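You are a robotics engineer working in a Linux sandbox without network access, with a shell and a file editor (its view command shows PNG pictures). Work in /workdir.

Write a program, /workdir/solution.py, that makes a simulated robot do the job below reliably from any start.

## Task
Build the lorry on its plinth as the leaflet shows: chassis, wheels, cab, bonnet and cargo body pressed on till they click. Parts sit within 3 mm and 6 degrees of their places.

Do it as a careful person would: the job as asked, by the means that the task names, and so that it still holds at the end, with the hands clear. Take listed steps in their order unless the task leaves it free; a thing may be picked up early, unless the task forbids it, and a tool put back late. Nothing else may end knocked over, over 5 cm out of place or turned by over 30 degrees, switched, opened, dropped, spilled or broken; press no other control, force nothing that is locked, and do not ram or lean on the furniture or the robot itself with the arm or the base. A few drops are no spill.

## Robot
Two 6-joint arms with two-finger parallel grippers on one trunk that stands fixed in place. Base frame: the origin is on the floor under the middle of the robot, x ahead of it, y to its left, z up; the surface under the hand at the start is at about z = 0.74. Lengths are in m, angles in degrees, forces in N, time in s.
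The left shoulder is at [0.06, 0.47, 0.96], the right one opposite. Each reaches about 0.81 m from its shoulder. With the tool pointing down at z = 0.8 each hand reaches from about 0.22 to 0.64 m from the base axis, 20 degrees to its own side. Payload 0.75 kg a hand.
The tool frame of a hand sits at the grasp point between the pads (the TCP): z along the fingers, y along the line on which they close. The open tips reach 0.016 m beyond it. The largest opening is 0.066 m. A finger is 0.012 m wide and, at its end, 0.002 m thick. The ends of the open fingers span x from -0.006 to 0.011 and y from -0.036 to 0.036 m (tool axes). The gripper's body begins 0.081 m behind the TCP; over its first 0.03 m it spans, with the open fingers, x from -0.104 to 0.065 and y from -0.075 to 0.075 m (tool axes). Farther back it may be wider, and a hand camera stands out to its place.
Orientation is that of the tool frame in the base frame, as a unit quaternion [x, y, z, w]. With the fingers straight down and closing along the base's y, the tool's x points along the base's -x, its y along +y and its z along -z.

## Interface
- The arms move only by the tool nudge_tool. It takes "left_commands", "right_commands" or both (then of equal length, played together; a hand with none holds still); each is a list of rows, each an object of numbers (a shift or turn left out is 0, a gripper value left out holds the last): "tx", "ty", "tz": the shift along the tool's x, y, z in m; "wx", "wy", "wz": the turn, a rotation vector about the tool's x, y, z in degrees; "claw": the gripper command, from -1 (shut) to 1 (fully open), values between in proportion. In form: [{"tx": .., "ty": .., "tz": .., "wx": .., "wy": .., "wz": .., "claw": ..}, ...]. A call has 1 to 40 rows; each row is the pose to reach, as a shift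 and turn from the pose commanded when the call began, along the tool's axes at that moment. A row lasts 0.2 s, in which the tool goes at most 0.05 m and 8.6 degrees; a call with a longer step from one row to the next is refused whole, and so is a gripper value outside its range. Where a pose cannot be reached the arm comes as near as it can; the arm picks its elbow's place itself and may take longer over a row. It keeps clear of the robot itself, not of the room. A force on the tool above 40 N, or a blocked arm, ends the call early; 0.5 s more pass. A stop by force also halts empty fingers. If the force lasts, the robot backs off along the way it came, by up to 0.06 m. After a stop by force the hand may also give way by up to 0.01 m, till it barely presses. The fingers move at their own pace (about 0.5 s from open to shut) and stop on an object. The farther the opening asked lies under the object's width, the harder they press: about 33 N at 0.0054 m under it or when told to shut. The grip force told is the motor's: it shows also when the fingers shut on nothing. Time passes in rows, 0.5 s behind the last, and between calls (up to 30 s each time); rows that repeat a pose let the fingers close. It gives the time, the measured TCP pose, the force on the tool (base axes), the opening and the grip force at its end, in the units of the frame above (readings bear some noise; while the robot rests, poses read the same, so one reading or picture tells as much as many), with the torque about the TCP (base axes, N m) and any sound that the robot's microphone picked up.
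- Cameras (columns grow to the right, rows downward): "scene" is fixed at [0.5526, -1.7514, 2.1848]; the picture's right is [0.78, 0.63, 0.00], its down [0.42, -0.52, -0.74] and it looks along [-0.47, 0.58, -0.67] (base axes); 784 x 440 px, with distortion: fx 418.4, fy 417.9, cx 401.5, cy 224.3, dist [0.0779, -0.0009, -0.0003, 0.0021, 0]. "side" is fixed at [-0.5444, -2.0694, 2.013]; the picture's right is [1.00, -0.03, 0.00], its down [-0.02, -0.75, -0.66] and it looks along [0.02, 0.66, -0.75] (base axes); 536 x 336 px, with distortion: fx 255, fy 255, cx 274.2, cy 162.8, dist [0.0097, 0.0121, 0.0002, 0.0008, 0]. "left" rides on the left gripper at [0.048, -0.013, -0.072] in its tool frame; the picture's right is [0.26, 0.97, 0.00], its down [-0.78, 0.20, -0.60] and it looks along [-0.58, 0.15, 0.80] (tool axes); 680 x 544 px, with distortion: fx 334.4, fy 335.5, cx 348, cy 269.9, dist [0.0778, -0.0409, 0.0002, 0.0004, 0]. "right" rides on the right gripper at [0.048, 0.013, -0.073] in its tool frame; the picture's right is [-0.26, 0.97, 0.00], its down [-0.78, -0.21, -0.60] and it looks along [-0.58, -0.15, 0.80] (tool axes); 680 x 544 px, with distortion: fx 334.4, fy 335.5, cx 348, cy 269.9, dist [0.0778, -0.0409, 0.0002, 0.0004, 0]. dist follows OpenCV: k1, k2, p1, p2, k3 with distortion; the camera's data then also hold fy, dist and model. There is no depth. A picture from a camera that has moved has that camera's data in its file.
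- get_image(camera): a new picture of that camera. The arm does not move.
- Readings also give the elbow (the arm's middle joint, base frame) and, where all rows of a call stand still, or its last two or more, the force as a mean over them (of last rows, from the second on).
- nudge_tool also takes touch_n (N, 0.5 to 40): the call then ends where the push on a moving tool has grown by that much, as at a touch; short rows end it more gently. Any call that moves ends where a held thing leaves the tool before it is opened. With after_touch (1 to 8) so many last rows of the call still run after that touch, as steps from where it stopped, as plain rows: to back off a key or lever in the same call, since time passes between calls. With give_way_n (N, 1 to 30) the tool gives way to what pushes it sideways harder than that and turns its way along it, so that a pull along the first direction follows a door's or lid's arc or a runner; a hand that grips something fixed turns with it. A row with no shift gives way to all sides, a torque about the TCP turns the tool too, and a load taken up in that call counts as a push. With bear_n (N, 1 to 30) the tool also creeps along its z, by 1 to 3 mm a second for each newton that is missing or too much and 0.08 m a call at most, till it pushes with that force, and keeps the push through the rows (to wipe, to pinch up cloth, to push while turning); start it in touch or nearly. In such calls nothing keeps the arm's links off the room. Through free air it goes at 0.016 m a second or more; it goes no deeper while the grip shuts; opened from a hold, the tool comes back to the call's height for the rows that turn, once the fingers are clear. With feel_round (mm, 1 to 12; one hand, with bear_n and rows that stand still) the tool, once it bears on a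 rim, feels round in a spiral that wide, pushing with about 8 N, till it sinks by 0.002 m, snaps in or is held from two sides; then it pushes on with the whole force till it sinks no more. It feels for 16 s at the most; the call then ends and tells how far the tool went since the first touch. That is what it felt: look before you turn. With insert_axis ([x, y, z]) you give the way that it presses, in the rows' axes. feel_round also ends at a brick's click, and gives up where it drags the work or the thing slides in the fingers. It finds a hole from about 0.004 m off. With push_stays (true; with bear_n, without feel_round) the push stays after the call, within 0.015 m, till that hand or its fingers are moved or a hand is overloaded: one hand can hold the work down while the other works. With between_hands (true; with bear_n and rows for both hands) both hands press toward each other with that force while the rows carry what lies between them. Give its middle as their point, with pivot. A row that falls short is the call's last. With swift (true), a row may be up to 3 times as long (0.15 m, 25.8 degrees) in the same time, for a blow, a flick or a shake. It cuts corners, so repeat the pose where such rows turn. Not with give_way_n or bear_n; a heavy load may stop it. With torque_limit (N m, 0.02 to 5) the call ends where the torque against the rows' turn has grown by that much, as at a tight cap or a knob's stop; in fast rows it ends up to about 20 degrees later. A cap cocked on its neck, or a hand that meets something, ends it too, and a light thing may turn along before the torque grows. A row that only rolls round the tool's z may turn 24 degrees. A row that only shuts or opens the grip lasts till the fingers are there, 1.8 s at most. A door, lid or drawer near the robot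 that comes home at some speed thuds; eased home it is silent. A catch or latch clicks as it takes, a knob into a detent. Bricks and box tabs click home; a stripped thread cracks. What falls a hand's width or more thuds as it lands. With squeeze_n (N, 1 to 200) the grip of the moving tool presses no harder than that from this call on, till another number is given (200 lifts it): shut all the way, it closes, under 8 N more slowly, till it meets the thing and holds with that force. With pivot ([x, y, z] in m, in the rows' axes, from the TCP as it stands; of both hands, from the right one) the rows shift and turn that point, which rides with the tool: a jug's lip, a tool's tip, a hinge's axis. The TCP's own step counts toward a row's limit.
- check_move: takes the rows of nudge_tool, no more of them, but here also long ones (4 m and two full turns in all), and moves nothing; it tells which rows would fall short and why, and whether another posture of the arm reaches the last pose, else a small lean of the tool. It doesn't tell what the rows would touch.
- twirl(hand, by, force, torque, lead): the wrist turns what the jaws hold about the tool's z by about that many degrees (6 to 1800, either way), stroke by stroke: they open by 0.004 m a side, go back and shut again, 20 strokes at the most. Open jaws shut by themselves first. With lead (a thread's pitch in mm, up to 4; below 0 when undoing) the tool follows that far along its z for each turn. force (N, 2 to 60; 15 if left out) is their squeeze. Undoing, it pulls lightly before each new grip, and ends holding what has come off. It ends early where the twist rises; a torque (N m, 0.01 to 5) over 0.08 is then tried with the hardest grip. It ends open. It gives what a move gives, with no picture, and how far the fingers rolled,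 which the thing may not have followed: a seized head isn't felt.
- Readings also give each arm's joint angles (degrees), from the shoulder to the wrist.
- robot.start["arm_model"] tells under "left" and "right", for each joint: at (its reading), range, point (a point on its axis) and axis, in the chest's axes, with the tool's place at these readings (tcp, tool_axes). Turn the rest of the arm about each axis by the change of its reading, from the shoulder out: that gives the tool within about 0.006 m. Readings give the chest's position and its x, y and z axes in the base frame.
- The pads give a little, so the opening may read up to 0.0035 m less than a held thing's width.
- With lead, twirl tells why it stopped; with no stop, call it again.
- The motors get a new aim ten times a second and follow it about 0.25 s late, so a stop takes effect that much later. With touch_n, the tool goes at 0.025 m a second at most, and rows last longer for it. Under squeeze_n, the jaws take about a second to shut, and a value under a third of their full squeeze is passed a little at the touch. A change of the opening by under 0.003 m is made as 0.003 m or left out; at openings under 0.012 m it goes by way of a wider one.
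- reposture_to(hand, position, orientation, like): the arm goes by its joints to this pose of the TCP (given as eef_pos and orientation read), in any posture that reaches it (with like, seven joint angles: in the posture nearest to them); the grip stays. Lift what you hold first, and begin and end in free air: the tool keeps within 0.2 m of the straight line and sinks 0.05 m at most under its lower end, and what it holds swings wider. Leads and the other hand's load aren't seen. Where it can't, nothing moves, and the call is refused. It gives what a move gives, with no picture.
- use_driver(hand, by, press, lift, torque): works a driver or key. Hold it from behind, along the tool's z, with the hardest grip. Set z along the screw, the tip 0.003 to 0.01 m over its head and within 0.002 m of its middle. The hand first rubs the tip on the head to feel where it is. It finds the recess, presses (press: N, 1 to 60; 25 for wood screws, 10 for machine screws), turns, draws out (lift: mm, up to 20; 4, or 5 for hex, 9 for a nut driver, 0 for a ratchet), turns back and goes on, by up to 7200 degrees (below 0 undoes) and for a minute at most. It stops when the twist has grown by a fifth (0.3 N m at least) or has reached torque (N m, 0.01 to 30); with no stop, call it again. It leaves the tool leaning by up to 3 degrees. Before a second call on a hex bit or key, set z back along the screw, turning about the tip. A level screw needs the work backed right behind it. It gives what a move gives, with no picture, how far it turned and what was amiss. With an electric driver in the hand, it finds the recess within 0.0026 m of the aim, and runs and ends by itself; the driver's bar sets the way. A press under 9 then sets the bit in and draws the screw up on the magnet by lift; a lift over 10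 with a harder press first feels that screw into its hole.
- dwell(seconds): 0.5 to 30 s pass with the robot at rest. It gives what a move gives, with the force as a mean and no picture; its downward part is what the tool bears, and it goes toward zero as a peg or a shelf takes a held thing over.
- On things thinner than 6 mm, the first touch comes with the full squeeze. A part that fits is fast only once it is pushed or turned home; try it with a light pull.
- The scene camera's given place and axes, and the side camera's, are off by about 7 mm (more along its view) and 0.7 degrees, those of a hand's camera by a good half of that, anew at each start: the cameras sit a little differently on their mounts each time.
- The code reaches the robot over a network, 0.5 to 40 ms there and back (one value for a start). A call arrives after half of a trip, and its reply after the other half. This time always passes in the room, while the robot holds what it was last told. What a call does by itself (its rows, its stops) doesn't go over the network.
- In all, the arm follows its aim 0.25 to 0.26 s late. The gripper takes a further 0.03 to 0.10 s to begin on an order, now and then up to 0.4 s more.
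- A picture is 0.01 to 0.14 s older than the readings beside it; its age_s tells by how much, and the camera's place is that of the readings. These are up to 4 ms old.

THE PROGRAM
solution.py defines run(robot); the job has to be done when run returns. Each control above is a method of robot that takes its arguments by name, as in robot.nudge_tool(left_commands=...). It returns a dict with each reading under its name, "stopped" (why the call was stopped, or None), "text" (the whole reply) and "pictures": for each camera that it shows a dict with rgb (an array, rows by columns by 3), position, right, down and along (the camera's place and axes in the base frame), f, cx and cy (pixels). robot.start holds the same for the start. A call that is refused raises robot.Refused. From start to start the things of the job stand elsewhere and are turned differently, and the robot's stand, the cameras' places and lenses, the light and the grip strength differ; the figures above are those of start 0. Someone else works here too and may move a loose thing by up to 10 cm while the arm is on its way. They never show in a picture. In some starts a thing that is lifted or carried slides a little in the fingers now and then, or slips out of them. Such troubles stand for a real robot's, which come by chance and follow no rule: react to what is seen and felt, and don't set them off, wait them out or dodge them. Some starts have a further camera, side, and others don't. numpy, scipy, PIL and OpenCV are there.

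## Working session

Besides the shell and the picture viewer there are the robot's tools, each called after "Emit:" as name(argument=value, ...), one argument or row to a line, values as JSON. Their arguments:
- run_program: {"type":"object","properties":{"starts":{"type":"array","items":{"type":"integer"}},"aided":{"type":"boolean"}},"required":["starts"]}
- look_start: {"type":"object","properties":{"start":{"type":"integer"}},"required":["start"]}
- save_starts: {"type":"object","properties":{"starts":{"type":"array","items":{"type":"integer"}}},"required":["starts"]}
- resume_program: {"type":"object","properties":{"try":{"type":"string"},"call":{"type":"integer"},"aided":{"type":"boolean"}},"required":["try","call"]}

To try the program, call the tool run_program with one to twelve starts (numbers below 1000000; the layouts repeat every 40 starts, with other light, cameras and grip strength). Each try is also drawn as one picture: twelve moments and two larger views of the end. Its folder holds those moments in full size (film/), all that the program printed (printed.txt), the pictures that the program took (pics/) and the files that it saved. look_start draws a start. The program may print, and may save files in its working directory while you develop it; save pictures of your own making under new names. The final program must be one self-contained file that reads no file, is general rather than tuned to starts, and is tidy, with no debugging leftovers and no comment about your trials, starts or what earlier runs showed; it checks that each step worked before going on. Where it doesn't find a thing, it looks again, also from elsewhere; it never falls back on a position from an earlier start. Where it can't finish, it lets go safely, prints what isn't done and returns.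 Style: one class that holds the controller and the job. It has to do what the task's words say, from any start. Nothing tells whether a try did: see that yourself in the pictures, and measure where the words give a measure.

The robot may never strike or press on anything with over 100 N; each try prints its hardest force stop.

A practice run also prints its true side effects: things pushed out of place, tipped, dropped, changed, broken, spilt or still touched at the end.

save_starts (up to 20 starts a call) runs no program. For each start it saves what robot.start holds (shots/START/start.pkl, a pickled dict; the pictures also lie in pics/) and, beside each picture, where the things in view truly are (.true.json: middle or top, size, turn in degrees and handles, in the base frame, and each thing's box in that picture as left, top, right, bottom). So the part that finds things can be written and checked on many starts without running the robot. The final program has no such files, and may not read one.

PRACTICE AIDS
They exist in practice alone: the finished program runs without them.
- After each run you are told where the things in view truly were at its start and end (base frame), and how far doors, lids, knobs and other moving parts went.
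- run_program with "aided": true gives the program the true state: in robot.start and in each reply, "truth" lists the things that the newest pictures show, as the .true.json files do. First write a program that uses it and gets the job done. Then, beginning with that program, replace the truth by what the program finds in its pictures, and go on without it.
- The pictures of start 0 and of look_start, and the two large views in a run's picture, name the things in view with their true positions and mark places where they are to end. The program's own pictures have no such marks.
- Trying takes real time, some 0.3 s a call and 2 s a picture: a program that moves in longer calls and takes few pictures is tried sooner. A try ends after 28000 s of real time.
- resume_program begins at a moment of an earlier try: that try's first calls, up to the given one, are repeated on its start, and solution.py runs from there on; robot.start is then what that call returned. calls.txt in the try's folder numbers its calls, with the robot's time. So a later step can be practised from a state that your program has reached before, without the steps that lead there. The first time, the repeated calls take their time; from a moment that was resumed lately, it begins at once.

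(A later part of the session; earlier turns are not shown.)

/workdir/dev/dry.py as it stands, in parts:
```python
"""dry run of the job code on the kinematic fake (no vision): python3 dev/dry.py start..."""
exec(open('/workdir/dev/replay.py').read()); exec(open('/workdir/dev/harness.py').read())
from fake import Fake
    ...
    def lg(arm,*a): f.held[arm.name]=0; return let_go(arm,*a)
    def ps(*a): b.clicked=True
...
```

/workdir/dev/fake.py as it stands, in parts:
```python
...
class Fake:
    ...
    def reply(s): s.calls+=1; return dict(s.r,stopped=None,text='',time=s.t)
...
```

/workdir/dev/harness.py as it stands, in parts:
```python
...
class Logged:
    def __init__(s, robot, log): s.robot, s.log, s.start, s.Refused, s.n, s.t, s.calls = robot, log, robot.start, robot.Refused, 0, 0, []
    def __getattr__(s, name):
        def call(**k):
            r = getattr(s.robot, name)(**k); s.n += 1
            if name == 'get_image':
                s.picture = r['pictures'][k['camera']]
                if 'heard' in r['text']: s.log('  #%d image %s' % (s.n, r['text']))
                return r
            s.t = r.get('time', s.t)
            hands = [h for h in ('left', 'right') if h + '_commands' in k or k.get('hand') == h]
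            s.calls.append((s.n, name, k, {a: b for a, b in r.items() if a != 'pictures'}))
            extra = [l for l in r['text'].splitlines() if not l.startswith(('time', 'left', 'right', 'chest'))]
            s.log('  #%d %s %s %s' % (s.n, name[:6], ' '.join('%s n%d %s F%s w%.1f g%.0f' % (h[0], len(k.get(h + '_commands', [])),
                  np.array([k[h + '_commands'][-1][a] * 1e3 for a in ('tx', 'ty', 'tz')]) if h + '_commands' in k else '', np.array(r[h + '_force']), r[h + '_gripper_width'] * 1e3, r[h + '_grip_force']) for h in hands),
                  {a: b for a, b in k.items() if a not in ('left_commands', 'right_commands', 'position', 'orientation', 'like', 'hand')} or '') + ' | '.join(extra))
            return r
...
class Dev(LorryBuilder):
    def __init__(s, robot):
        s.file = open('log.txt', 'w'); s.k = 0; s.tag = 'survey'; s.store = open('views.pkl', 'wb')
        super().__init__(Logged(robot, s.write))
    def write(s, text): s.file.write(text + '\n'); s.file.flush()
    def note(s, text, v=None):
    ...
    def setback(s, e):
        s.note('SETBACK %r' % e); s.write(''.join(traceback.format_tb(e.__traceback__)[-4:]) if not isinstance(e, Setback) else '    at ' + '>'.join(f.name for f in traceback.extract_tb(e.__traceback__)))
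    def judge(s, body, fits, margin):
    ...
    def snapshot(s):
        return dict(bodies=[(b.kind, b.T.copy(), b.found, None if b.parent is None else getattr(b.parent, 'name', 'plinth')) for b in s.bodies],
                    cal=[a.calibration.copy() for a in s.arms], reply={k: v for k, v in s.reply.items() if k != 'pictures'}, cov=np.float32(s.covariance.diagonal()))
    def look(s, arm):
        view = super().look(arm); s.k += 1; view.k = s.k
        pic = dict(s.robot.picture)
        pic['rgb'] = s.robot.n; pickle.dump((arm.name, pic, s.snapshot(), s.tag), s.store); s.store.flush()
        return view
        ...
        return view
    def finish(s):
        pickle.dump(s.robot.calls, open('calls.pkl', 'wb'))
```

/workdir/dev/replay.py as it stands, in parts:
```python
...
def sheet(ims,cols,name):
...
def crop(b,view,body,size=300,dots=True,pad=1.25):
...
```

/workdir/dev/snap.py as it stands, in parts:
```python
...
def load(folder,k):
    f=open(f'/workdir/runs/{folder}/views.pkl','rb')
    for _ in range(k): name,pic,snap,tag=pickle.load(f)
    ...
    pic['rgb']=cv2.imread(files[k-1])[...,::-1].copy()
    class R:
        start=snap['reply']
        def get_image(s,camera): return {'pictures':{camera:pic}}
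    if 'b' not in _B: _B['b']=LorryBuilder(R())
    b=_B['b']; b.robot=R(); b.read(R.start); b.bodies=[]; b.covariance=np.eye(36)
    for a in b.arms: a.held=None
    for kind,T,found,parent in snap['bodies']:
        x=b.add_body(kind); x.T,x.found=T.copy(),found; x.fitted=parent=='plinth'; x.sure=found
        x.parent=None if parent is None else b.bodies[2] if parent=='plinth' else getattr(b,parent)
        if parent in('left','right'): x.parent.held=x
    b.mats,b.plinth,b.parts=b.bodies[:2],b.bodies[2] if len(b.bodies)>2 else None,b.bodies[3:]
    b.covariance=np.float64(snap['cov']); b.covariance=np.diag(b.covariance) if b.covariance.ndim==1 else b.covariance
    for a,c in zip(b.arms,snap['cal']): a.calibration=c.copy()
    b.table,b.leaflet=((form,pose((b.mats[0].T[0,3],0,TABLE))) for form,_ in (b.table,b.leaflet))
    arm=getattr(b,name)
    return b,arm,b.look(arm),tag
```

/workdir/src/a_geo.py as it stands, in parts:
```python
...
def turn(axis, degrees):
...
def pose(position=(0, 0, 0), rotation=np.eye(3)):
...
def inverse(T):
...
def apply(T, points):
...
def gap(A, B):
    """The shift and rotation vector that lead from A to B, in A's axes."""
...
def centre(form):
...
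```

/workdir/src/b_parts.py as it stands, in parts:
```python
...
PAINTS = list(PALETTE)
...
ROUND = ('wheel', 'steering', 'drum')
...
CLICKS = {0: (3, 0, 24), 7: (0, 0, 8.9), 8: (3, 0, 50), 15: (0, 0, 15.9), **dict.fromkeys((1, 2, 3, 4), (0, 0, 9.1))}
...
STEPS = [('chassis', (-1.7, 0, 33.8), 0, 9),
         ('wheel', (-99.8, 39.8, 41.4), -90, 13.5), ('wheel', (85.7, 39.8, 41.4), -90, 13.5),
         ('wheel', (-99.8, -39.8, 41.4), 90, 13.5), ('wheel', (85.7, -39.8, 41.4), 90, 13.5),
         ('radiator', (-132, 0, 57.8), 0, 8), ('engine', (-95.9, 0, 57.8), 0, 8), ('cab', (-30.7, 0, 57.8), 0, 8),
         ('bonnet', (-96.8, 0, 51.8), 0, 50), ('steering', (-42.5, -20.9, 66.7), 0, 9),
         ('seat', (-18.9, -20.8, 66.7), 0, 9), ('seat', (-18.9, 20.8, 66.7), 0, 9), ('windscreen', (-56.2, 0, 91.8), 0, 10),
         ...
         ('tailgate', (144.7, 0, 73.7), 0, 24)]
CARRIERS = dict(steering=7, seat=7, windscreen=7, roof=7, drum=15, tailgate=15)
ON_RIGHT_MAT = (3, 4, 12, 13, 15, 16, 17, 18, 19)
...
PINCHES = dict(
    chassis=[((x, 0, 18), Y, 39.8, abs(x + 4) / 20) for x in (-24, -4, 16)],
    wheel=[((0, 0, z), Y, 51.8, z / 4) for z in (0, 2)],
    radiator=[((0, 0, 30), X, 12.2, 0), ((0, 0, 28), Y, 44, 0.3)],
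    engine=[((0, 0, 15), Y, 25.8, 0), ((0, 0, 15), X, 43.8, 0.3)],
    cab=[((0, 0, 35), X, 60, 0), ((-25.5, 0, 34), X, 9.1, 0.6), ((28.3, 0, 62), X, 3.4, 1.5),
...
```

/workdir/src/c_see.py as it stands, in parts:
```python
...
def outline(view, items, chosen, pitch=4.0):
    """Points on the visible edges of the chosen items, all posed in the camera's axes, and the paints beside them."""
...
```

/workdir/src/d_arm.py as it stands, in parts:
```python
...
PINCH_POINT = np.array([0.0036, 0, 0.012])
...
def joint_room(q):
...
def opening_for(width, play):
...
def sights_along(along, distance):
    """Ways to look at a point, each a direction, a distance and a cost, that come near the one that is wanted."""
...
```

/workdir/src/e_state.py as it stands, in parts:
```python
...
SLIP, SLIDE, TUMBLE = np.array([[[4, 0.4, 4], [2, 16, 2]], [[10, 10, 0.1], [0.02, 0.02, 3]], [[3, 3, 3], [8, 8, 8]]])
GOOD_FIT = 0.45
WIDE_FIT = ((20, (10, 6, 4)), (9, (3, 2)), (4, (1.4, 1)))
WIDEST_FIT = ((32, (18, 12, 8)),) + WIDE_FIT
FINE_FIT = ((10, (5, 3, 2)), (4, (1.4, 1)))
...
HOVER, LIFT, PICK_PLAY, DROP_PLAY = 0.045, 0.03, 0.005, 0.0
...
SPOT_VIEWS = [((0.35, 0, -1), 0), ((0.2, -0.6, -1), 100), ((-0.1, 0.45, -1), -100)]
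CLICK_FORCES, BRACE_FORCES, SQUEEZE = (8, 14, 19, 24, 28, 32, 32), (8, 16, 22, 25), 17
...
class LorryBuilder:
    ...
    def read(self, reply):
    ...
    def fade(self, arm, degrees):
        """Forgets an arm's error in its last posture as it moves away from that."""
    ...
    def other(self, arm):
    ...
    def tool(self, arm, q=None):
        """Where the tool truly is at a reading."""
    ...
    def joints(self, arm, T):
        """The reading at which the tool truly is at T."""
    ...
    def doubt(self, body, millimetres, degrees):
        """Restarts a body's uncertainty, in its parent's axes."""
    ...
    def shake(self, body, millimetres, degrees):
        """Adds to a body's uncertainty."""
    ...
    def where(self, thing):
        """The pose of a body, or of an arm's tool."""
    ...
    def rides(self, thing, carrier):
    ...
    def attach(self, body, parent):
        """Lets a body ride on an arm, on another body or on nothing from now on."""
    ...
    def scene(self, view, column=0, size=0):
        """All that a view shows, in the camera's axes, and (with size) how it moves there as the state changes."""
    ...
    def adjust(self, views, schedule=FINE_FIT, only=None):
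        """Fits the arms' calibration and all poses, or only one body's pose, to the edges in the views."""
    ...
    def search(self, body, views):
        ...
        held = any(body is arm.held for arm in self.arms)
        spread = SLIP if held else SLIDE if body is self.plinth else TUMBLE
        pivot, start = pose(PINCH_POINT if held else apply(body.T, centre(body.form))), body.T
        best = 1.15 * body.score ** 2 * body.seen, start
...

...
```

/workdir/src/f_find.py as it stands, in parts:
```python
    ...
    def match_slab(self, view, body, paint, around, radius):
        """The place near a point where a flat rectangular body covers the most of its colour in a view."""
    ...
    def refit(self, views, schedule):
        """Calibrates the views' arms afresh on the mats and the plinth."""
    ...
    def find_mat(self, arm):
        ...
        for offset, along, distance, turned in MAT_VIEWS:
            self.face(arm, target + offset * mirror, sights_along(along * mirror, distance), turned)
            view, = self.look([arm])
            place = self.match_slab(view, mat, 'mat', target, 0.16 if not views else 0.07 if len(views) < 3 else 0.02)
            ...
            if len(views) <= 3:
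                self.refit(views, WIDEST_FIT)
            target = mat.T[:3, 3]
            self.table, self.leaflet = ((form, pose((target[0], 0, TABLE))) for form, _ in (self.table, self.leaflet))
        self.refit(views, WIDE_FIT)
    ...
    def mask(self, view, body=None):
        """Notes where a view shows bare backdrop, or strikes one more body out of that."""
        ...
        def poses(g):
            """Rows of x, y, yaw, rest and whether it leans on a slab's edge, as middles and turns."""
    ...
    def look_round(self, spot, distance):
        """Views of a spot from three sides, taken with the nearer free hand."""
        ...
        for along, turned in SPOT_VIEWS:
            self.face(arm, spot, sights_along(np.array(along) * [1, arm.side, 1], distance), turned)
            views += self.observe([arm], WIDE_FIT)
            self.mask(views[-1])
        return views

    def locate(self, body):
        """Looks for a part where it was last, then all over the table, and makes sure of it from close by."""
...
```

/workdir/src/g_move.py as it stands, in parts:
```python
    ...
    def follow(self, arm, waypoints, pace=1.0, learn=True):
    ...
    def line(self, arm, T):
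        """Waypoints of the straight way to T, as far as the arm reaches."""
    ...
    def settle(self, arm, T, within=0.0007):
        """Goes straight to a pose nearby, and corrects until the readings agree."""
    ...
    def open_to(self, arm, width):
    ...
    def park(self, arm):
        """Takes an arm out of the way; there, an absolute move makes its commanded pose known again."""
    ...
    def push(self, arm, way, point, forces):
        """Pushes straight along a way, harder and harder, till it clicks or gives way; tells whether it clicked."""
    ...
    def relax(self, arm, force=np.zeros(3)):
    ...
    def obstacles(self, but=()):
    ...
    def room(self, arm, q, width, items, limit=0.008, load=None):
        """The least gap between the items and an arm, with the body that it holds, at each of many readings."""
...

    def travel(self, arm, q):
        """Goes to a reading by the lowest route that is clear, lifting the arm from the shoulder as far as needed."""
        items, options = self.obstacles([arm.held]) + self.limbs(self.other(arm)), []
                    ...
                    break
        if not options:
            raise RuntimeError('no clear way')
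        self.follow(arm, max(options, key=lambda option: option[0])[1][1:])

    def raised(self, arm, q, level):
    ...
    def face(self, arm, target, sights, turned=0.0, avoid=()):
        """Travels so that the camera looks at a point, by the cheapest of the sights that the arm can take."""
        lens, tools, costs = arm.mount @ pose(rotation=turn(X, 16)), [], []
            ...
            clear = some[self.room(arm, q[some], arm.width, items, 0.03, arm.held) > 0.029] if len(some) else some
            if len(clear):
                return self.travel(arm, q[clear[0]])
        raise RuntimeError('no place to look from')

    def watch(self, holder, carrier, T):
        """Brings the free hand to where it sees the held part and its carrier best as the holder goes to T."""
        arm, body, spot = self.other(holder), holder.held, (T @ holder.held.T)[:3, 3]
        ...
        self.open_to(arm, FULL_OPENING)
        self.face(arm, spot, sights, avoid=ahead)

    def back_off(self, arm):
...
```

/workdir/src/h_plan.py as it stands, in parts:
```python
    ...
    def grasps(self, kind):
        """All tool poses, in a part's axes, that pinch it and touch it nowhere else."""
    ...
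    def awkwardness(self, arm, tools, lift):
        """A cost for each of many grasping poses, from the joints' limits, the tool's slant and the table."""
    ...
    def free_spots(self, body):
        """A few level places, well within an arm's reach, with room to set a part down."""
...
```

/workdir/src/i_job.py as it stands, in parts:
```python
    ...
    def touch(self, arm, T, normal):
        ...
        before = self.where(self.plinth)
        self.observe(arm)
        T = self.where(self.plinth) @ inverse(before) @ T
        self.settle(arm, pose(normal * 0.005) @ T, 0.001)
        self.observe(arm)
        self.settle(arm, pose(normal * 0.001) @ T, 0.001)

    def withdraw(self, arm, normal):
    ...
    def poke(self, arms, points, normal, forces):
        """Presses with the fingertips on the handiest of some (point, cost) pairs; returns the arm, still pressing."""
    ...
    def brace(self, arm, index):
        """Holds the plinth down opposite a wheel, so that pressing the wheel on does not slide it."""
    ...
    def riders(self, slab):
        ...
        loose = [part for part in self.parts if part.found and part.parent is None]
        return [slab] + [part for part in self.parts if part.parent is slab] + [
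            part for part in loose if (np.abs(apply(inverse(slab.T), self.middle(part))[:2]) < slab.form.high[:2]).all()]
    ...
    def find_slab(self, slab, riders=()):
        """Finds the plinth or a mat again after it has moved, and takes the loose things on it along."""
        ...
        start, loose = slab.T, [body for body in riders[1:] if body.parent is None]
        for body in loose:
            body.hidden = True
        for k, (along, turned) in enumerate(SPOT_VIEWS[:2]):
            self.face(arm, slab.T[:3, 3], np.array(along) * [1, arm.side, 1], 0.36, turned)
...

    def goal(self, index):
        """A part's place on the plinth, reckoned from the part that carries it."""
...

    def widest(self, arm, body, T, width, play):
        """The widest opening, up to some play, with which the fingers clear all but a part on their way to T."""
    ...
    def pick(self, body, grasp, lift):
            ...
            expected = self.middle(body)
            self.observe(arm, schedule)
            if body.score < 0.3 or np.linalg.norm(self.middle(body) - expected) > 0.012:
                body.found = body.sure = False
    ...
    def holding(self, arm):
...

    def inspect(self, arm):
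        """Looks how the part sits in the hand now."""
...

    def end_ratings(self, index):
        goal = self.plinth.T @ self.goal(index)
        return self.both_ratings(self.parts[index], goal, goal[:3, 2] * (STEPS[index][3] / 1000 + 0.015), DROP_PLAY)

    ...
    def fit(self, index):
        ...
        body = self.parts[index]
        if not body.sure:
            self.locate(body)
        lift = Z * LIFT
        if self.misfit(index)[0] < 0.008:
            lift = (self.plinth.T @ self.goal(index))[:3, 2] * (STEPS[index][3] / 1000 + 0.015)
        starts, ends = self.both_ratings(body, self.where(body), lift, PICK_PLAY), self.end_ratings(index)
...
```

```bash
cd /workdir && cat > dev/ed.py <<'E'
def sub(path, old, new, count=1):
    path='/workdir/src/'+path if '/' not in path else path
    s=open(path).read()
    assert s.count(old)>=1, (path, old[:70])
    open(path,'w').write(s.replace(old,new) if count==0 else s.replace(old,new,count))
def between(path, a, b, new):
    path='/workdir/src/'+path if '/' not in path else path
    s=open(path).read(); i=s.index(a); j=s.index(b,i) if b else len(s)
    open(path,'w').write(s[:i]+new+s[j:])
E
cd dev && python3 - <<'E'
from ed import *
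p='g_move.py'
sub(p,'''    def travel(self, arm, q):
        """Goes to a reading by the lowest route that is clear, lifting the arm from the shoulder as far as needed."""''','''    def route(self, arm, q):
        """Waypoints of the lowest clear way to a reading; none where there is no such way."""''')
sub(p,'''        if not options:
            raise RuntimeError('no clear way')
        self.follow(arm, max(options, key=lambda option: option[0])[1][1:])
''','''        return max(options, key=lambda option: option[0])[1][1:] if options else []

    def travel(self, arm, q):
        route = self.route(arm, q)
        if not route:
            raise RuntimeError('no clear way')
        self.follow(arm, route)
''')
sub(p,'''"""Travels so that the camera looks at a point, by the cheapest of the sights that the arm can take."""''','''"""Makes the camera look at a point, by the cheapest sight that the arm can take; tells whether it could."""''')
sub(p,'''            if len(clear):
                return self.travel(arm, q[clear[0]])
        raise RuntimeError('no place to look from')
''','''            route = self.route(arm, q[clear[0]]) if len(clear) else []
            if route:
                self.follow(arm, route)
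                return True
        return False
''')
sub(p,'''"""Brings the free hand to where it sees the held part and its carrier best as the holder goes to T."""''','''"""Brings the free hand to where it sees a part go onto its carrier at T; returns the arms that see it."""''')
sub(p,"        self.face(arm, spot, sights, avoid=ahead)\n","        return [holder, arm] if self.face(arm, spot, sights, avoid=ahead) else [holder]\n")
p='f_find.py'
sub(p,'''            self.face(arm, target + offset * mirror, sights_along(along * mirror, distance), turned)
''','''            if not self.face(arm, target + offset * mirror, sights_along(along * mirror, distance), turned):
                raise RuntimeError('no place to look from')
''')
sub(p,'''            self.face(arm, spot, sights_along(np.array(along) * [1, arm.side, 1], distance), turned)
            views += self.observe([arm], WIDE_FIT)
            self.mask(views[-1])
''','''            if self.face(arm, spot, sights_along(np.array(along) * [1, arm.side, 1], distance), turned):
                views += self.observe([arm], WIDE_FIT)
                self.mask(views[-1])
''')
sub(p,"        self.refit(views, WIDEST_FIT)\n        return views","        self.refit(views, WIDEST_FIT)\n        self.plinth.sure = True\n        return views")
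p='i_job.py'
sub(p,'''        self.observe(arm)
        T = self.where(self.plinth) @ inverse(before) @ T
        self.settle(arm, pose(normal * 0.005) @ T, 0.001)
        self.observe(arm)
''','''        self.observe([arm], WIDE_FIT)
        T = self.where(self.plinth) @ inverse(before) @ T
        self.settle(arm, pose(normal * 0.005) @ T, 0.001)
        self.observe([arm])
''')
sub(p,"[slab] + [part for part in self.parts if part.parent is slab] + [","[slab] + [part for part in self.parts if self.rides(part, slab)] + [")
between(p,"        for k, (along, turned) in enumerate(SPOT_VIEWS[:2]):","        for body in loose:\n            body.T, body.hidden",'''        slab.sure = False
        for along, turned in SPOT_VIEWS:
            if not self.face(arm, slab.T[:3, 3], sights_along(np.array(along) * [1, arm.side, 1], 0.36), turned):
                continue
            if slab.sure:
                self.observe([arm], WIDE_FIT)
                break
            self.doubt(slab, (15, 15, 0.1), (0.02, 0.02, 5))
            views = self.observe([arm], WIDEST_FIT)
            if slab.score < GOOD_FIT:
                slab.T = self.match_slab(views[0], slab, PAINTS[slab.form.paints[0]], start[:3, 3], 0.12)
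                self.doubt(slab, (15, 15, 0.1), (0.02, 0.02, 5))
                self.observe([arm], WIDEST_FIT, [slab])
            slab.sure = slab.score > GOOD_FIT - 0.05
''')
between(p,"    def goal(self, index):","    def widest(",'''    def carrier(self, index):
        return self.parts[CARRIERS[index]] if index else self.plinth

    def place(self, index):
        """Where a part belongs, reckoned from the body that carries it."""
        nominal = [pose(np.array(place) / 1000, turn(X, angle)) for _, place, angle, _ in STEPS] + [np.eye(4)]
        return self.where(self.carrier(index)) @ inverse(nominal[CARRIERS[index]]) @ nominal[index]

    def misfit(self, index):
        """How far a part is from its place: sideways, in height and in degrees."""
        body = self.parts[index]
        place, middle = self.place(index), pose(centre(body.form))
        errors = np.array([gap(place @ twin @ middle, self.where(body) @ middle) for twin in body.form.grasps.twins])
        errors[:, 5] *= body.kind not in ROUND
        error = errors[np.linalg.norm(errors[:, 3:], axis=1).argmin()]
        return np.linalg.norm(error[:2]), error[2], np.degrees(np.linalg.norm(error[3:]))

''')
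sub(p,"self.observe(arm, schedule)\n            if body.score < 0.3 or","self.observe([arm], schedule)\n            if body.score < 0.3 or")
between(p,"    def inspect(self, arm):","    def end_ratings(",'''    def inspect(self, eyes, share=1.0):
        """Looks how the part sits in the first of some hands after it may have slipped, and where the plinth is."""
        arm, body = eyes[0], eyes[0].held
        if not self.holding(arm):
            raise RuntimeError('the ' + body.kind + ' has slipped out')
        self.shake(body, *SLIP * share / 4)
        self.shake(self.plinth, *SLIDE * share / 10)
        self.fade(arm, 10 * share)
        self.observe(eyes, WIDE_FIT, [body, self.plinth])

    def check_grip(self, arm, poses):
        """Makes sure that the hand can take these poses."""
        q = self.joints(arm, np.array(poses))
        if joint_room(q).min() < -3 or self.room(arm, q, arm.width, self.obstacles([arm.held])).min() < -0.0025:
            raise RuntimeError('the ' + arm.held.kind + ' sits badly in the fingers')

    def let_go(self, eyes, parent):
        arm, body = eyes[0], eyes[0].held
        opening = self.widest(arm, body, self.tool(arm), arm.grip, 0.006)
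        self.attach(body, parent)
        self.open_to(arm, opening)
        self.follow(arm, self.line(arm, self.tool(arm) @ pose(-Z * HOVER)), 0.4)
        self.doubt(body, 1.5, 2)
        self.observe(eyes, FINE_FIT, [body])

    def set_down(self, arm, stop):
        body = arm.held

        def target(level):
            return pose(Z * level) @ stop @ inverse(body.T)

        self.travel(arm, self.joints(arm, target(0.015)))
        self.inspect([arm])
        self.check_grip(arm, [target(0)])
        self.settle(arm, target(0.004), 0.0015)
        self.creep(arm, target(0), apply(body.T, centre(body.form)), -Z, 0)
        self.let_go([arm], None)
        body.sure = body.score > 0.4

    def set_aside(self, arm):
        """Puts the held part on the table, as nearly on one of its sides as the present grasp allows."""
        body, form = arm.held, arm.held.form
        turns = self.pokes @ body.T[:3, :3]
        ups = np.array([R[2] @ twin[:3, :3] for R, _ in form.rests for twin in form.grasps.twins])
        heights = -(turns[:, 2] @ (np.vstack(form.corners) - centre(form)).T).min(1)
        stops = np.array([pose(spot + np.outer(heights, Z), turns) @ pose(-centre(form)) for spot in self.free_spots(body)])
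        costs = self.awkwardness(arm, stops @ inverse(body.T), Z * LIFT) - 60 * (turns[:, 2] @ ups.T).max(1) - turns[:, 2, 2]
        stops = stops.reshape(-1, 4, 4)[np.argsort(costs.ravel())[:min(np.isfinite(costs).sum(), 400)]]
        gaps = [self.room(arm, self.joints(arm, stops @ inverse(body.T) @ pose(-Z * back)), opening_for(arm.grip, 0.002),
                          self.obstacles([body])) for back in (0, 0.02, HOVER)]
        clear = np.flatnonzero(np.min(gaps, 0) > 0.001)
        if not len(clear):
            raise RuntimeError('no place to put the ' + body.kind)
        self.set_down(arm, stops[clear[0]])

    # ------------------------------------------------------------ the job

    def lower(self, index, arm, twin):
        """Takes the held part down onto its pegs or into its slot; returns the arms that watch it."""
        body, depth = arm.held, STEPS[index][3] / 1000
        slack = 0.0 if index not in CLICKS else 0.003 if body.kind == 'wheel' else 0.002

        def target(level):
            return self.place(index) @ pose(Z * level) @ twin @ inverse(body.T)

        def height():
            return apply(inverse(self.place(index)), self.where(body)[:3, 3])[2]

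        self.travel(arm, self.joints(arm, target(depth + 0.015)))
        self.inspect([arm])
        eyes = self.watch(arm, self.carrier(index), target(0))
        self.inspect(eyes, 0.5)
        if self.plinth.score < 0.35:
            self.plinth.sure = False
            raise RuntimeError('the plinth is not where it was')
        for enough in (slack + 0.003, slack + 0.004, depth - 0.003):
            self.check_grip(arm, [target(level) for level in (0, depth / 2, depth)])
            self.settle(arm, target(depth + 0.004), 0.001)
            self.observe(eyes)
            self.note('before', gap(self.place(index) @ twin, self.where(body)))
            self.settle(arm, target(depth + 0.004), 0.0015)
            catches = 0
            while catches < 2:
                level = 0.01 if height() > 0.03 and not catches else slack
                self.creep(arm, target(level), body.T[:3, 3], -self.place(index)[:3, 2], 0.002 * catches)
                self.inspect(eyes, 0.5)
                self.note('crept', gap(self.place(index) @ twin, self.where(body)))
                catches += height() > level + 0.0015 or level == slack
                if height() < (slack + 0.0015 if catches < 2 else enough):
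                    return eyes
            way = self.place(index)[:3, 2] * (depth + 0.007 - height())
            self.follow(arm, self.line(arm, pose(way) @ self.tool(arm)), 0.2, learn=False)
            self.inspect(eyes)
        raise RuntimeError('the ' + body.kind + ' does not go down')

    def press_home(self, index, eyes=()):
        """Presses a part on till it clicks: in the grip of the first of some hands, or else with a fingertip."""
        body, up, clicks = self.parts[index], self.place(index)[:3, 2], self.clicks
        arms, helper = self.arms, None
        if body.kind == 'wheel':
            arms = eyes[:1] or [self.left if up[1] > 0 else self.right]
            eyes, helper = eyes[:1], self.other(arms[0])
            self.brace(helper, index)
        if eyes:
            self.push(eyes[0], -up, body.T[:3, 3], CLICK_FORCES[:-2])
            self.relax(eyes[0], -up * 4)
            self.inspect(eyes)
            self.let_go(eyes, self.carrier(index))
        if self.clicks <= clicks and self.seated(index, 0.004):
            point = apply(self.where(body), np.array(CLICKS[index]) / 1000)
            arm = self.poke(arms, [(point, 0)], up, CLICK_FORCES)
            self.withdraw(arm, up)
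            self.shake(body, 1, 1)
            self.shake(self.plinth, *SLIDE / 5)
            self.observe([arm], WIDE_FIT, [self.plinth])
        body.clicked = self.clicks > clicks
        if helper:
            self.withdraw(helper, Z)
            self.park(helper)

    def insert(self, index, grasp):
        arm, body = grasp.arm, self.parts[index]
        eyes = self.lower(index, arm, grasp.end)
        if index in CLICKS and np.linalg.norm(apply(inverse(body.T), PINCH_POINT)[:2]) < 0.012:
            self.press_home(index, eyes)
        else:
            self.let_go(eyes, self.carrier(index))

    def seated(self, index, slack=0.0):
        aside, height, angle = self.misfit(index)
        return self.parts[index].score > 0.3 and aside < 0.0022 and abs(height) < 0.002 + slack and angle < 4.5

    def confirm(self, index):
        """Checks a part that was let go at its place, from more sides if it looks wrong, and gets its click."""
        body = self.parts[index]
        slack = 0.004 * (index in CLICKS)
        if not body.clicked and not self.seated(index, slack):
            self.doubt(body, 3, 5)
            self.look_round(self.middle(body), 0.2)
        if slack and not body.clicked and self.seated(index, slack):
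            self.press_home(index)
        self.note(f'result {np.round(np.array(self.misfit(index)) * [1e3, 1e3, 1], 1)} score {body.score:.2f} click {body.clicked}')
        if not body.clicked and not self.seated(index, -slack / 4):
            body.found = body.sure = body.score > 0.35
            raise RuntimeError('the ' + body.kind + ' is not seated')
        body.T, body.fitted = inverse(self.where(body.parent)) @ self.place(index), True
        self.doubt(body, 0.4, (0.6, 0.6, 1))

''')
sub(p,"goal = self.plinth.T @ self.goal(index)\n        return self.both","goal = self.place(index)\n        return self.both")
sub(p,"lift = (self.plinth.T @ self.goal(index))[:3, 2]","lift = self.place(index)[:3, 2]")
sub(p,'''        if not body.sure:
            self.locate(body)
''','''        if not self.plinth.sure:
            self.find_slab(self.plinth)
        if not body.sure:
            self.locate(body)
''')
sub('b_parts.py',"CARRIERS = dict(steering=7, seat=7, windscreen=7, roof=7, drum=15, tailgate=15)","CARRIERS = [-1] + [0] * 8 + [7] * 5 + [0] * 2 + [15] * 4")
sub('e_state.py',"SLIDE if body is self.plinth else TUMBLE","TUMBLE if body.kind in PINCHES else SLIDE")
h='/workdir/dev/harness.py'
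sub(h,"if not isinstance(e, Setback)","if type(e) is not RuntimeError")
sub(h,"            extra = [l for l","            if name == 'dwell' and 'heard' not in r['text']: return r\n            if name == 'nudge_tool' and max(len(k.get(h + '_commands', [])) for h in hands) == 1 and 'heard' not in r['text'] and not r['stopped']: return r\n            extra = [l for l")
sub(h,"None if b.parent is None else getattr(b.parent, 'name', 'plinth'))","None if b.parent is None else getattr(b.parent, 'name', None) or [x is b.parent for x in s.bodies].index(True))")
between(h,"    def look(s, arm):","    def finish(s):",'''    def trace(s, left, aside, load, keenness, stuck): s.traced.append((left * 1e3, np.linalg.norm(aside) * 1e3, load, keenness, stuck, *aside * 1e3))
    def creep(s, *a):
        s.traced = []
        try: super().creep(*a)
        finally:
            t = np.array(s.traced); pickle.dump((s.tag, s.robot.n, t), s.servo); s.servo.flush(); e = max(1, len(t) // 14)
            s.write('  creep r%.0f n%d (left/aside/load) ' % (a[-1] * 1e3, len(t)) + ' '.join('%.1f/%.1f/%.0f' % tuple(r[:3]) for r in t[::-1][::e][::-1]))
    def search(s, body, views):
        score, T = body.score, body.T; super().search(body, views); s.note('search %s from %.2f' % (body.kind, score), gap(T, body.T))
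    def look(s, arms):
        views = super().look(arms)
        for view in views:
            s.k += 1; view.k = s.k; pic = dict(s.robot.pictures[view.arm.name]); pic['rgb'] = s.robot.n
            pickle.dump((view.arm.name, pic, s.snapshot(), s.tag), s.store); s.store.flush()
        return views
    def observe(s, arms, *a, **k):
        tools, held, plinth = [s.tool(arm) for arm in arms], arms[0].held, s.plinth.T; T = held and held.T
        views = super().observe(arms, *a, **k)
        for view in views:
            items, owners = s.scene(view); im = np.ascontiguousarray((255 * np.clip(view.rgb / 255, 0, 1) ** 0.75).astype(np.uint8)[..., ::-1])
            e = outline(view, items, [i for i, o in enumerate(owners) if o is not None], 4.0)
            for (u, v), i in zip(e.uv, e.item): im[int(v + .5), int(u + .5)] = (0, 255, 255) if owners[i] is held else (255, 0, 255)
            cv2.putText(im, '%d %s' % (view.k, s.tag), (5, 535), 0, 0.7, (0, 255, 0), 2); cv2.imwrite('ov%03d.jpg' % view.k, im, [1, 85])
        mm = np.array([1e3] * 3 + [57.3] * 3)
        s.write('  look %s tool %s plinth %s ' % ([v.k for v in views], gap(tools[0], s.tool(arms[0]))[:3] * 1e3, (gap(plinth, s.plinth.T) * mm)[[0, 1, 5]])
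                + ('hand %s ' % (gap(T @ inverse(T), held.T @ inverse(T)) * mm) if held else '') + ' '.join('%s:%.2f/%d' % (b.kind[:4], b.score, b.seen) for b in s.bodies if b.found and b.seen > 40 and (not b.fitted or b.score < 0.45)))
        return views
''')
sub(h,"s.picture = r['pictures'][k['camera']]","s.pictures[k['camera']] = r['pictures'][k['camera']]")
sub(h,"s.n, s.t, s.calls = robot, log, robot.start, robot.Refused, 0, 0, []","s.n, s.t, s.calls, s.pictures = robot, log, robot.start, robot.Refused, 0, 0, [], {}")
sub(h,"s.store = open('views.pkl', 'wb')","s.store = open('views.pkl', 'wb'); s.servo = open('servo.pkl', 'wb')")
sub(h,"{a: b for a, b in r.items() if a != 'pictures'}))","{a: b for a, b in r.items() if a not in ('pictures', 'truth')}))")
p='/workdir/dev/snap.py'
sub(p,"x.fitted=parent=='plinth'","x.fitted=isinstance(parent,int)")
sub(p,"b.bodies[2] if parent=='plinth' else","b.bodies[parent] if isinstance(parent,int) else")
sub(p,"np.eye(36)","np.eye(48)")
sub(p,"        def get_image","        def dwell(s,seconds): return s.start\n        def get_image")
sub(p,"b.look(arm),tag","b.look([arm])[0],tag")
E
cat dry.py fake.py; cat lg.sh ov.py
```

```text
"""dry run of the job code on the kinematic fake (no vision): python3 dev/dry.py start..."""
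exec(open('/workdir/dev/replay.py').read()); exec(open('/workdir/dev/harness.py').read())
from fake import Fake
os.chdir('/tmp')
for s in map(int,sys.argv[1:]):
    a=state(s); f=Fake(globals(),s); f.Refused=KeyError; f.held={}; t0=time.time()
    b=Dev(f); b.write=b.robot.log=(lambda t:None if t.startswith('  #') or any(w in t for w in(': before',': down',': result','shoved')) else print(t[:150],flush=True))
    for k in('bodies','mats','plinth','parts','covariance','table','leaflet'): setattr(b,k,getattr(a,k))
    for x,y in zip(b.arms,a.arms): x.calibration=y.calibration; b.park(x)
    for p in b.bodies: p.sure=True; p.score=0.6
    b.observe=lambda *a,**k:None; b.survey=lambda:None; b.find_parts=lambda v:None
    pick,let_go,push=b.pick,b.let_go,b.push
    def pk(body,g,l): f.held[g.arm.name]=g.width-.001; return pick(body,g,l)
    def lg(arm,*a): f.held[arm.name]=0; return let_go(arm,*a)
    def ps(*a): b.clicked=True
    def loc(body): body.sure=body.found=True
    b.pick,b.let_go,b.push,b.locate=pk,lg,ps,loc; b.seated=lambda *a:True
    b.build(); print('START',s,'cpu %.0f'%(time.time()-t0),'sim %.0f'%f.t,'calls',f.calls)
"""kinematic stand-in for the robot: checks rows, no pictures"""
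import pickle,numpy as np
class Fake:
    def __init__(s,g,start):
        s.g=g; s.start=pickle.load(open(f'/workdir/shots/{start%40}/start.pkl','rb')); s.r={k:v for k,v in s.start.items() if k!='pictures'}; s.t=0; s.calls=0
        s.cmd={h:g['pose'](s.r[h+'_eef_pos'],g['Rotation'].from_quat(s.r[h+'_orientation']).as_matrix()) for h in('left','right')}
    def put(s,h,T):
        g=s.g; s.cmd[h]=T; side=1 if h=='left' else -1; q=g['joints_for'](side,T)
        if np.abs(g['gap'](g['forward'](side,q).tool,T)).max()>1e-3 or q[4]<2: print('  FAKE: unreachable',h,q.round())
        q=q-np.array([0,-.78,0,0,0,0])+np.array([0,.575,.2,.2,.2,0])*g['gravity_load'](side,q); T=g['forward'](side,q).tool
        s.r[h+'_eef_pos']=list(T[:3,3]); s.r[h+'_orientation']=list(g['Rotation'].from_matrix(T[:3,:3]).as_quat())
    def reply(s): s.calls+=1; return dict(s.r,stopped=None,text='',time=s.t)
    def reposture_to(s,hand,position,orientation,like=None):
        s.put(hand,s.g['pose'](position,s.g['Rotation'].from_quat(orientation).as_matrix())); s.t+=3; return s.reply()
    def nudge_tool(s,left_commands=None,right_commands=None,**o):
        g=s.g
        for h,rows in (('left',left_commands),('right',right_commands)):
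            if not rows: continue
            assert len(rows)<=40; T0=P=s.cmd[h]
            for r in rows:
                T=T0@g['step'](np.r_[[r[k] for k in('tx','ty','tz')],np.radians([r[k] for k in('wx','wy','wz')])]); v=g['gap'](P,T); P=T
                assert np.linalg.norm(v[:3])<=0.05 and np.degrees(np.linalg.norm(v[3:]))<=8.6,v
                s.put(h,T); s.r[h+'_gripper_width']=max((r['claw']+1)*0.033,getattr(s,'held',{}).get(h,0))
            n=len(rows)
        s.t+=n*.2+.5; return s.reply()
#!/bin/sh
# lg.sh run start : notes only
grep -v '^  #\|^  look' runs/$1_start$2/log.txt | grep -v 'survey: judge' | sed 's/  */ /g' | cut -c1-${3:-150}
import sys, cv2, numpy as np
# ov.py folder k1 k2 ... -> /tmp/ov.png
f=sys.argv[1]; ims=[cv2.imread(f'/workdir/runs/{f}/ov{int(k):03d}.jpg') for k in sys.argv[2:]]
while len(ims)%2 and len(ims)>1: ims.append(ims[0]*0)
cv2.imwrite('/tmp/ov.png', np.vstack([np.hstack(ims[i:i+2]) for i in range(0,len(ims),2)]))
```

```bash
cd /workdir/dev && python3 - <<'E'
from ed import *
f='/workdir/dev/fake.py'
sub(f,"        s.r[h+'_eef_pos']=list(T[:3,3]);","        s.r[h+'_joint angles']=np.insert(q+g['JOINT_ZERO'],2,0); s.r[h+'_eef_pos']=list(T[:3,3]);")
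sub(f,"    def reply(s):","    def dwell(s,seconds): return s.reply()\n    def reply(s):")
f='/workdir/dev/dry.py'
sub(f,"pick,let_go,push=b.pick,b.let_go,b.push","pick,let_go,push,creep=b.pick,b.let_go,b.push,b.creep")
sub(f,"def lg(arm,*a): f.held[arm.name]=0; return let_go(arm,*a)","def lg(eyes,*a): f.held[eyes[0].name]=0; return let_go(eyes,*a)\n    def cr(arm,T,*a): creep(arm,T,*a); b.settle(arm,T,1e-4)\n    b.creep=cr; b.find_slab=lambda *a:None")
sub(f,"def ps(*a): b.clicked=True","def ps(*a): b.clicks+=1")
sub(f,"': down',","': crept','  creep',")
E
sed -n 30,51p replay.py; sed -n 1,12p chk_find.py | cut -c1-200
```

```text
    P=apply(inverse(b.camera(view))@b.where(body),np.vstack(body.form.corners)); uv=pixels(view,P); c=(uv.min(0)+uv.max(0))/2; h=np.ptp(uv,axis=0).max()/2*pad+4
    k=size/(2*h); M=np.array([[k,0,-k*(c[0]-h)],[0,k,-k*(c[1]-h)]]); im=cv2.warpAffine(view.rgb,M,(size,size),flags=cv2.INTER_CUBIC)
    im=(255*np.clip(im/255,0,1)**0.7).astype(np.uint8); items,owners=b.scene(view)
    if dots:
        e=outline(view,items,[i for i,o in enumerate(owners) if o is body],max(1.0,5/k))
        for u,v in e.uv@M[:,:2].T+M[:,2]: cv2.circle(im,(int(round(u)),int(round(v))),1,(255,0,255),-1)
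    return im
def state(s):
    """survey state with the parts found (cached)"""
    f=f'/workdir/dev/cache/state{s}.pkl'; os.makedirs('/workdir/dev/cache',exist_ok=True)
    if not os.path.exists(f):
        b,views=replay(s); b.parts=[b.add_body(k) for k,*_ in STEPS]
        for p,T in zip(b.parts,pickle.load(open(f'/tmp/found{s}.pkl','rb'))): p.T,p.found=T,True
        pickle.dump(dict(T=[x.T for x in b.bodies],cal=[a.calibration for a in b.arms],reply=b.reply),open(f,'wb'))
    d=pickle.load(open(f,'rb'))
    class R: start=d['reply']
    b=LorryBuilder(R())
    for k,T in zip(['left mat','right mat','plinth']+[x[0] for x in STEPS],d['T']): x=b.add_body(k); x.T,x.found=T,True
    b.mats,b.plinth,b.parts=b.bodies[:2],b.bodies[2],b.bodies[3:]
    for a,c in zip(b.arms,d['cal']): a.calibration=c
    b.table,b.leaflet=((form,pose((b.mats[0].T[0,3],0,TABLE))) for form,_ in (b.table,b.leaflet))
    return b
exec(open('/workdir/dev/replay.py').read())
NAMES=dict(chassis='lorry chassis',wheel='lorry wheel',radiator='lorry radiator',engine='lorry engine',cab='lorry cab',bonnet='lorry bonnet',steering='steering column',seat='lorry seat',windscreen='lo
def check(s,verbose):
    b,views=replay(s); t=time.time(); b.find_parts(views); t=time.time()-t
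    pickle.dump(([x.T for x in b.parts]),open(f'/tmp/found{s}.pkl','wb'))
    tr=truth(s); rows=[]
    for i,p in enumerate(b.parts):
        c=[x for x in tr if x['name']==NAMES[p.kind] or p.kind=='wheel' and 'wheel' in x['name']]
        m=b.middle(p); x=min(c,key=lambda x:np.linalg.norm(x['centre']-m)) if c else dict(centre=m*np.nan,yaw=np.nan)
        R=p.T[:3,:3]; tilt=np.degrees(np.arccos(R[2,2])); yaw=np.degrees(np.arctan2(R[1,0],R[0,0]))
        rows.append((i,p,(m-x['centre'])*1e3,tilt,x.get('tilt',0),(yaw-x['yaw']-90+180)%360-180))
    off=[np.nanmedian([r[2] for r in rows if (r[0] in ON_RIGHT_MAT)==k],0) for k in (0,1)]
```

```bash
cd /workdir/dev && sed -i 's/a.calibration=c$/a.calibration=np.r_[c,np.zeros(24-len(c))]/' replay.py && sed -i 's/a.calibration=c.copy()/a.calibration=np.r_[c,np.zeros(24-len(c))]/' snap.py && ls cache && OMP_NUM_THREADS=1 timeout 500 python3 dry.py 5 2>&1 | tail -40
```

```text
state11.pkl
state13.pkl
state3.pkl
state5.pkl
state6.pkl
    6 0 chassis: plan left 0.3 regrasp False [-0.4  0.  30. ] [  0. 180.   0.]
   32 1 wheel: plan left 1.0 regrasp False [-12.    0.    3.6] [ 0. 90.  0.]
   97 2 wheel: plan left 0.4 regrasp False [-11.4   0.    5.1] [ 0.  97.5  0. ]
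  164 3 wheel: plan right 1.3 regrasp False [-8.6  0.   9.1] [  0. 120.   0.]
  228 4 wheel: plan right 1.5 regrasp False [-12.5  -0.    1.3] [149.7   0.  100. ]
  266 4 wheel: SETBACK RuntimeError('no clear way') 
    at persist><lambda>>fit>insert>press_home>brace>poke>touch>travel
  299 4 wheel: plan right 1.4 regrasp False [12.5  0.   1.3] [  -0.  -112.5   -0. ]
  338 4 wheel: SETBACK RuntimeError('no clear way') 
    at persist><lambda>>fit>insert>press_home>brace>poke>touch>travel
  371 4 wheel: plan right 1.4 regrasp False [ 8.6 -0.   9.1] [-155.9   -0.    90. ]
  430 5 radiator: plan left 0.3 regrasp False [-0.   5.1 41.4] [ 123.4 -123.4    8.1]
  461 6 engine: plan left 1.1 regrasp False [-5.1 -0.  26.4] [179.6   0.   11.8]
  499 7 cab: plan left 0.2 regrasp False [ 0.  -3.6 47. ] [127.3 127.3   0. ]
  533 8 bonnet: plan left 0.3 regrasp False [ 9.1  0.  46.4] [  -0.  -172.5   -0. ]
/tmp/built.py:1368: RuntimeWarning: invalid value encountered in scalar divide
  sights = [(direction, distance, 300 * (1 - merit / max(merits)) + 900 * distance)
  568 9 steering: plan left 1.4 regrasp False [-0.4 -0.  48. ] [-178.5   -0.    23.5]
  599 10 seat: plan left 5.2 regrasp False [-5.5 -0.  44.9] [166.3   0.   68.9]
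  635 11 seat: plan left 4.9 regrasp False [-5.5 -0.  44.9] [166.3   0.   68.9]
  667 12 windscreen: plan right 1.2 regrasp False [-0.  -2.9 41.2] [-110.4  110.4   29.6]
  699 13 roof: plan right 6.1 regrasp False [  0.  -27.9  16.2] [-114.9 -114.9  -22.9]
  732 14 tank: plan left 2.6 regrasp False [-4.3  0.  33.5] [  0.  157.5   0. ]
  772 15 cargo: plan left 1.0 regrasp False [-3.6 48.2 41. ] [180.   0.   0.]
  830 16 drum: plan left 2.6 regrasp False [ 2.9 -0.  42.2] [-173.9   -0.    46.6]
  858 17 drum: plan right 4.1 regrasp False [10.2  0.  37.3] [  -0.  -142.5   -0. ]
  890 18 wheel: plan right 5.8 regrasp True [ 3.6  0.  12. ] [  0. 180.   0.]
  916 18 wheel: plan left 2.0 regrasp False [ 1.3 -0.  14.5] [-176.5   -0.    35.1]
  951 19 tailgate: plan right 6.0 regrasp True [ 0.  -5.1 30.4] [-123.4 -123.4   -8.1]
  984 19 tailgate: plan left 2.2 regrasp False [ -0.  -21.3  31.5] [-114.9  114.9   22.9]
START 5 cpu 100 sim 1029 calls 556
```

```bash
cd /workdir && grep -n "9 steering" runs/013_start5/log.txt | head -5 | cut -c1-150; grep -n "stee" runs/013_start5/log.txt | grep look | head -20 | cut -c1-170
```

```text
455:  779 9 steering: plan left 1.4 regrasp False [ 0.4  0.  48. ] [  0. 165.   0.]
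484:  837 9 steering: before [ 0.5  0.  11.6] [-0.1 -0.2 -0.3]
487:  842 9 steering: caught [0.2 1.2 2.5] [ 0.2 -0.2  0.1]
489:  856 9 steering: felt [ 4.4  0.2 -2.2] [ 0.5 -0.6  0.4]
491:  856 9 steering: down [ 4.6  0.2 -2.1] [ 0.6 -0.3  0.4]
140:  look 36 tool moved [-0.2 -0.   0.4] left:0.75/64 plin:0.77/125 chas:0.43/193 whee:0.59/462 cab:0.71/212 bonn:0.46/116 stee:0.49/42
175:  look 43 tool moved [-0.   0.1 -0.1] left:0.70/224 plin:0.81/145 chas:0.61/392 whee:0.64/357 cab:0.67/474 bonn:0.56/497 stee:0.43/143 seat:0.49/67
245:  look 58 tool moved [ 1.5 -0.2  0.8] plin:0.60/288 chas:0.61/311 whee:0.39/171 whee:0.48/670 cab:0.51/183 bonn:0.51/251 stee:0.37/87 seat:0.37/72
250:  look 59 tool moved [ 0.2 -0.1  0.2] plin:0.58/313 chas:0.62/237 whee:0.50/158 whee:0.46/672 cab:0.52/203 bonn:0.52/221 stee:0.39/99 seat:0.37/73
255:  look 60 tool moved [-0.  -0.   0.1] plin:0.57/318 chas:0.60/251 whee:0.46/158 whee:0.46/673 cab:0.52/202 bonn:0.53/223 stee:0.38/94 seat:0.43/73
260:  look 61 tool moved [-0.  -0.1  0. ] plin:0.47/313 chas:0.65/222 whee:0.52/164 whee:0.45/672 cab:0.55/223 bonn:0.57/217 stee:0.42/99 seat:0.41/75
330:  look 77 tool moved [0.1 0.  0. ] left:0.65/714 engi:0.58/369 cab:0.76/84 bonn:0.65/789 stee:0.25/140 seat:0.50/116 tank:0.47/238
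332:  look 78 tool moved [-0.1  0.  -0. ] left:0.54/661 engi:0.54/399 bonn:0.63/886 stee:0.34/49 seat:0.55/74
359:  look 85 tool moved [-0.   0.1 -0.1] left:0.75/94 righ:0.44/42 plin:0.47/186 chas:0.57/235 whee:0.61/334 whee:0.47/116 cab:0.64/1190 bonn:0.51/201 stee:0.24/217 carg
362:  look 86 tool moved [ 0.1  0.1 -0.1] left:0.74/96 plin:0.49/232 chas:0.53/203 whee:0.59/373 cab:0.62/1328 bonn:0.32/90 stee:0.18/141
366:  look 87 tool moved [ 0.   0.2 -0. ] left:0.67/101 plin:0.48/249 whee:0.57/253 cab:0.59/1412 stee:0.16/73
393:  look 94 tool moved [ 0.1  0.  -0.1] left:0.70/475 bonn:0.71/877 stee:0.39/215 seat:0.60/235 tank:0.64/251
395:  look 95 tool moved [-0.   0.1 -0.1] left:0.73/409 bonn:0.70/935 stee:0.32/233 seat:0.54/246 tank:0.58/278
397:  look 96 tool moved [ 0.   0.  -0.1] left:0.70/327 bonn:0.70/956 stee:0.28/265 seat:0.56/242 tank:0.53/311
460:  look 108 tool moved [-0.1  0.4  0. ] left:0.66/285 stee:0.59/269 seat:0.60/98 seat:0.59/237
465:  look 109 tool moved [-0.   0.1 -0.1] left:0.65/280 stee:0.52/275 seat:0.57/108 seat:0.56/245
468:  look 110 tool moved [0.1 0.1 0. ] left:0.60/223 stee:0.45/286 seat:0.56/125 seat:0.54/261
472:  look 111 tool moved [-0.1 -0.2 -0. ] righ:0.51/138 plin:0.87/60 chas:0.55/46 cab:0.70/820 bonn:0.66/402 stee:0.30/254 drum:0.66/76
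473:  look 112 tool moved [-0.1 -0.1  0. ] righ:0.52/139 plin:0.87/60 chas:0.56/46 cab:0.70/821 bonn:0.69/402 stee:0.30/254 drum:0.67/75
478:  look 113 tool moved [ 0.1 -0.1  0.1] righ:0.52/144 plin:0.87/64 cab:0.68/779 bonn:0.67/417 stee:0.27/218 drum:0.68/50
```

```bash
cd /workdir/dev && cat > /tmp/st.py <<'E'
import sys; sys.path.insert(0,'/workdir/dev')
from snap import *
ims=[]
for k in (86,108,110,111):
    b,arm,view,tag=load('013_start5',k)
    body=b.parts[9]
    b.doubt(body,2,3); b.adjust([view],WIDE_FIT); print(k,body.score,body.seen)
    ims+=[crop(b,view,body,380,False,1.1),crop(b,view,body,380,True,1.1)]
sheet(ims[::2]+ims[1::2],4,'/tmp/ov.png')
E
sed -i "s/x.fitted=isinstance(parent,int)/parent=2 if parent=='plinth' else parent; x.fitted=isinstance(parent,int)/" snap.py
sed -i "s/b.covariance=np.float64(snap\['cov'\]);/c=snap['cov']; c=c if len(c)==len(b.covariance) else np.insert(c,[18]*6+[36]*6,1e-6); b.covariance=np.float64(c);/" snap.py
OMP_NUM_THREADS=1 python3 /tmp/st.py
```

```text
86 0.4105920501104068 169
108 0.5883931648351762 255
110 0.45632454593728183 286
111 0.29764441486381105 255
```

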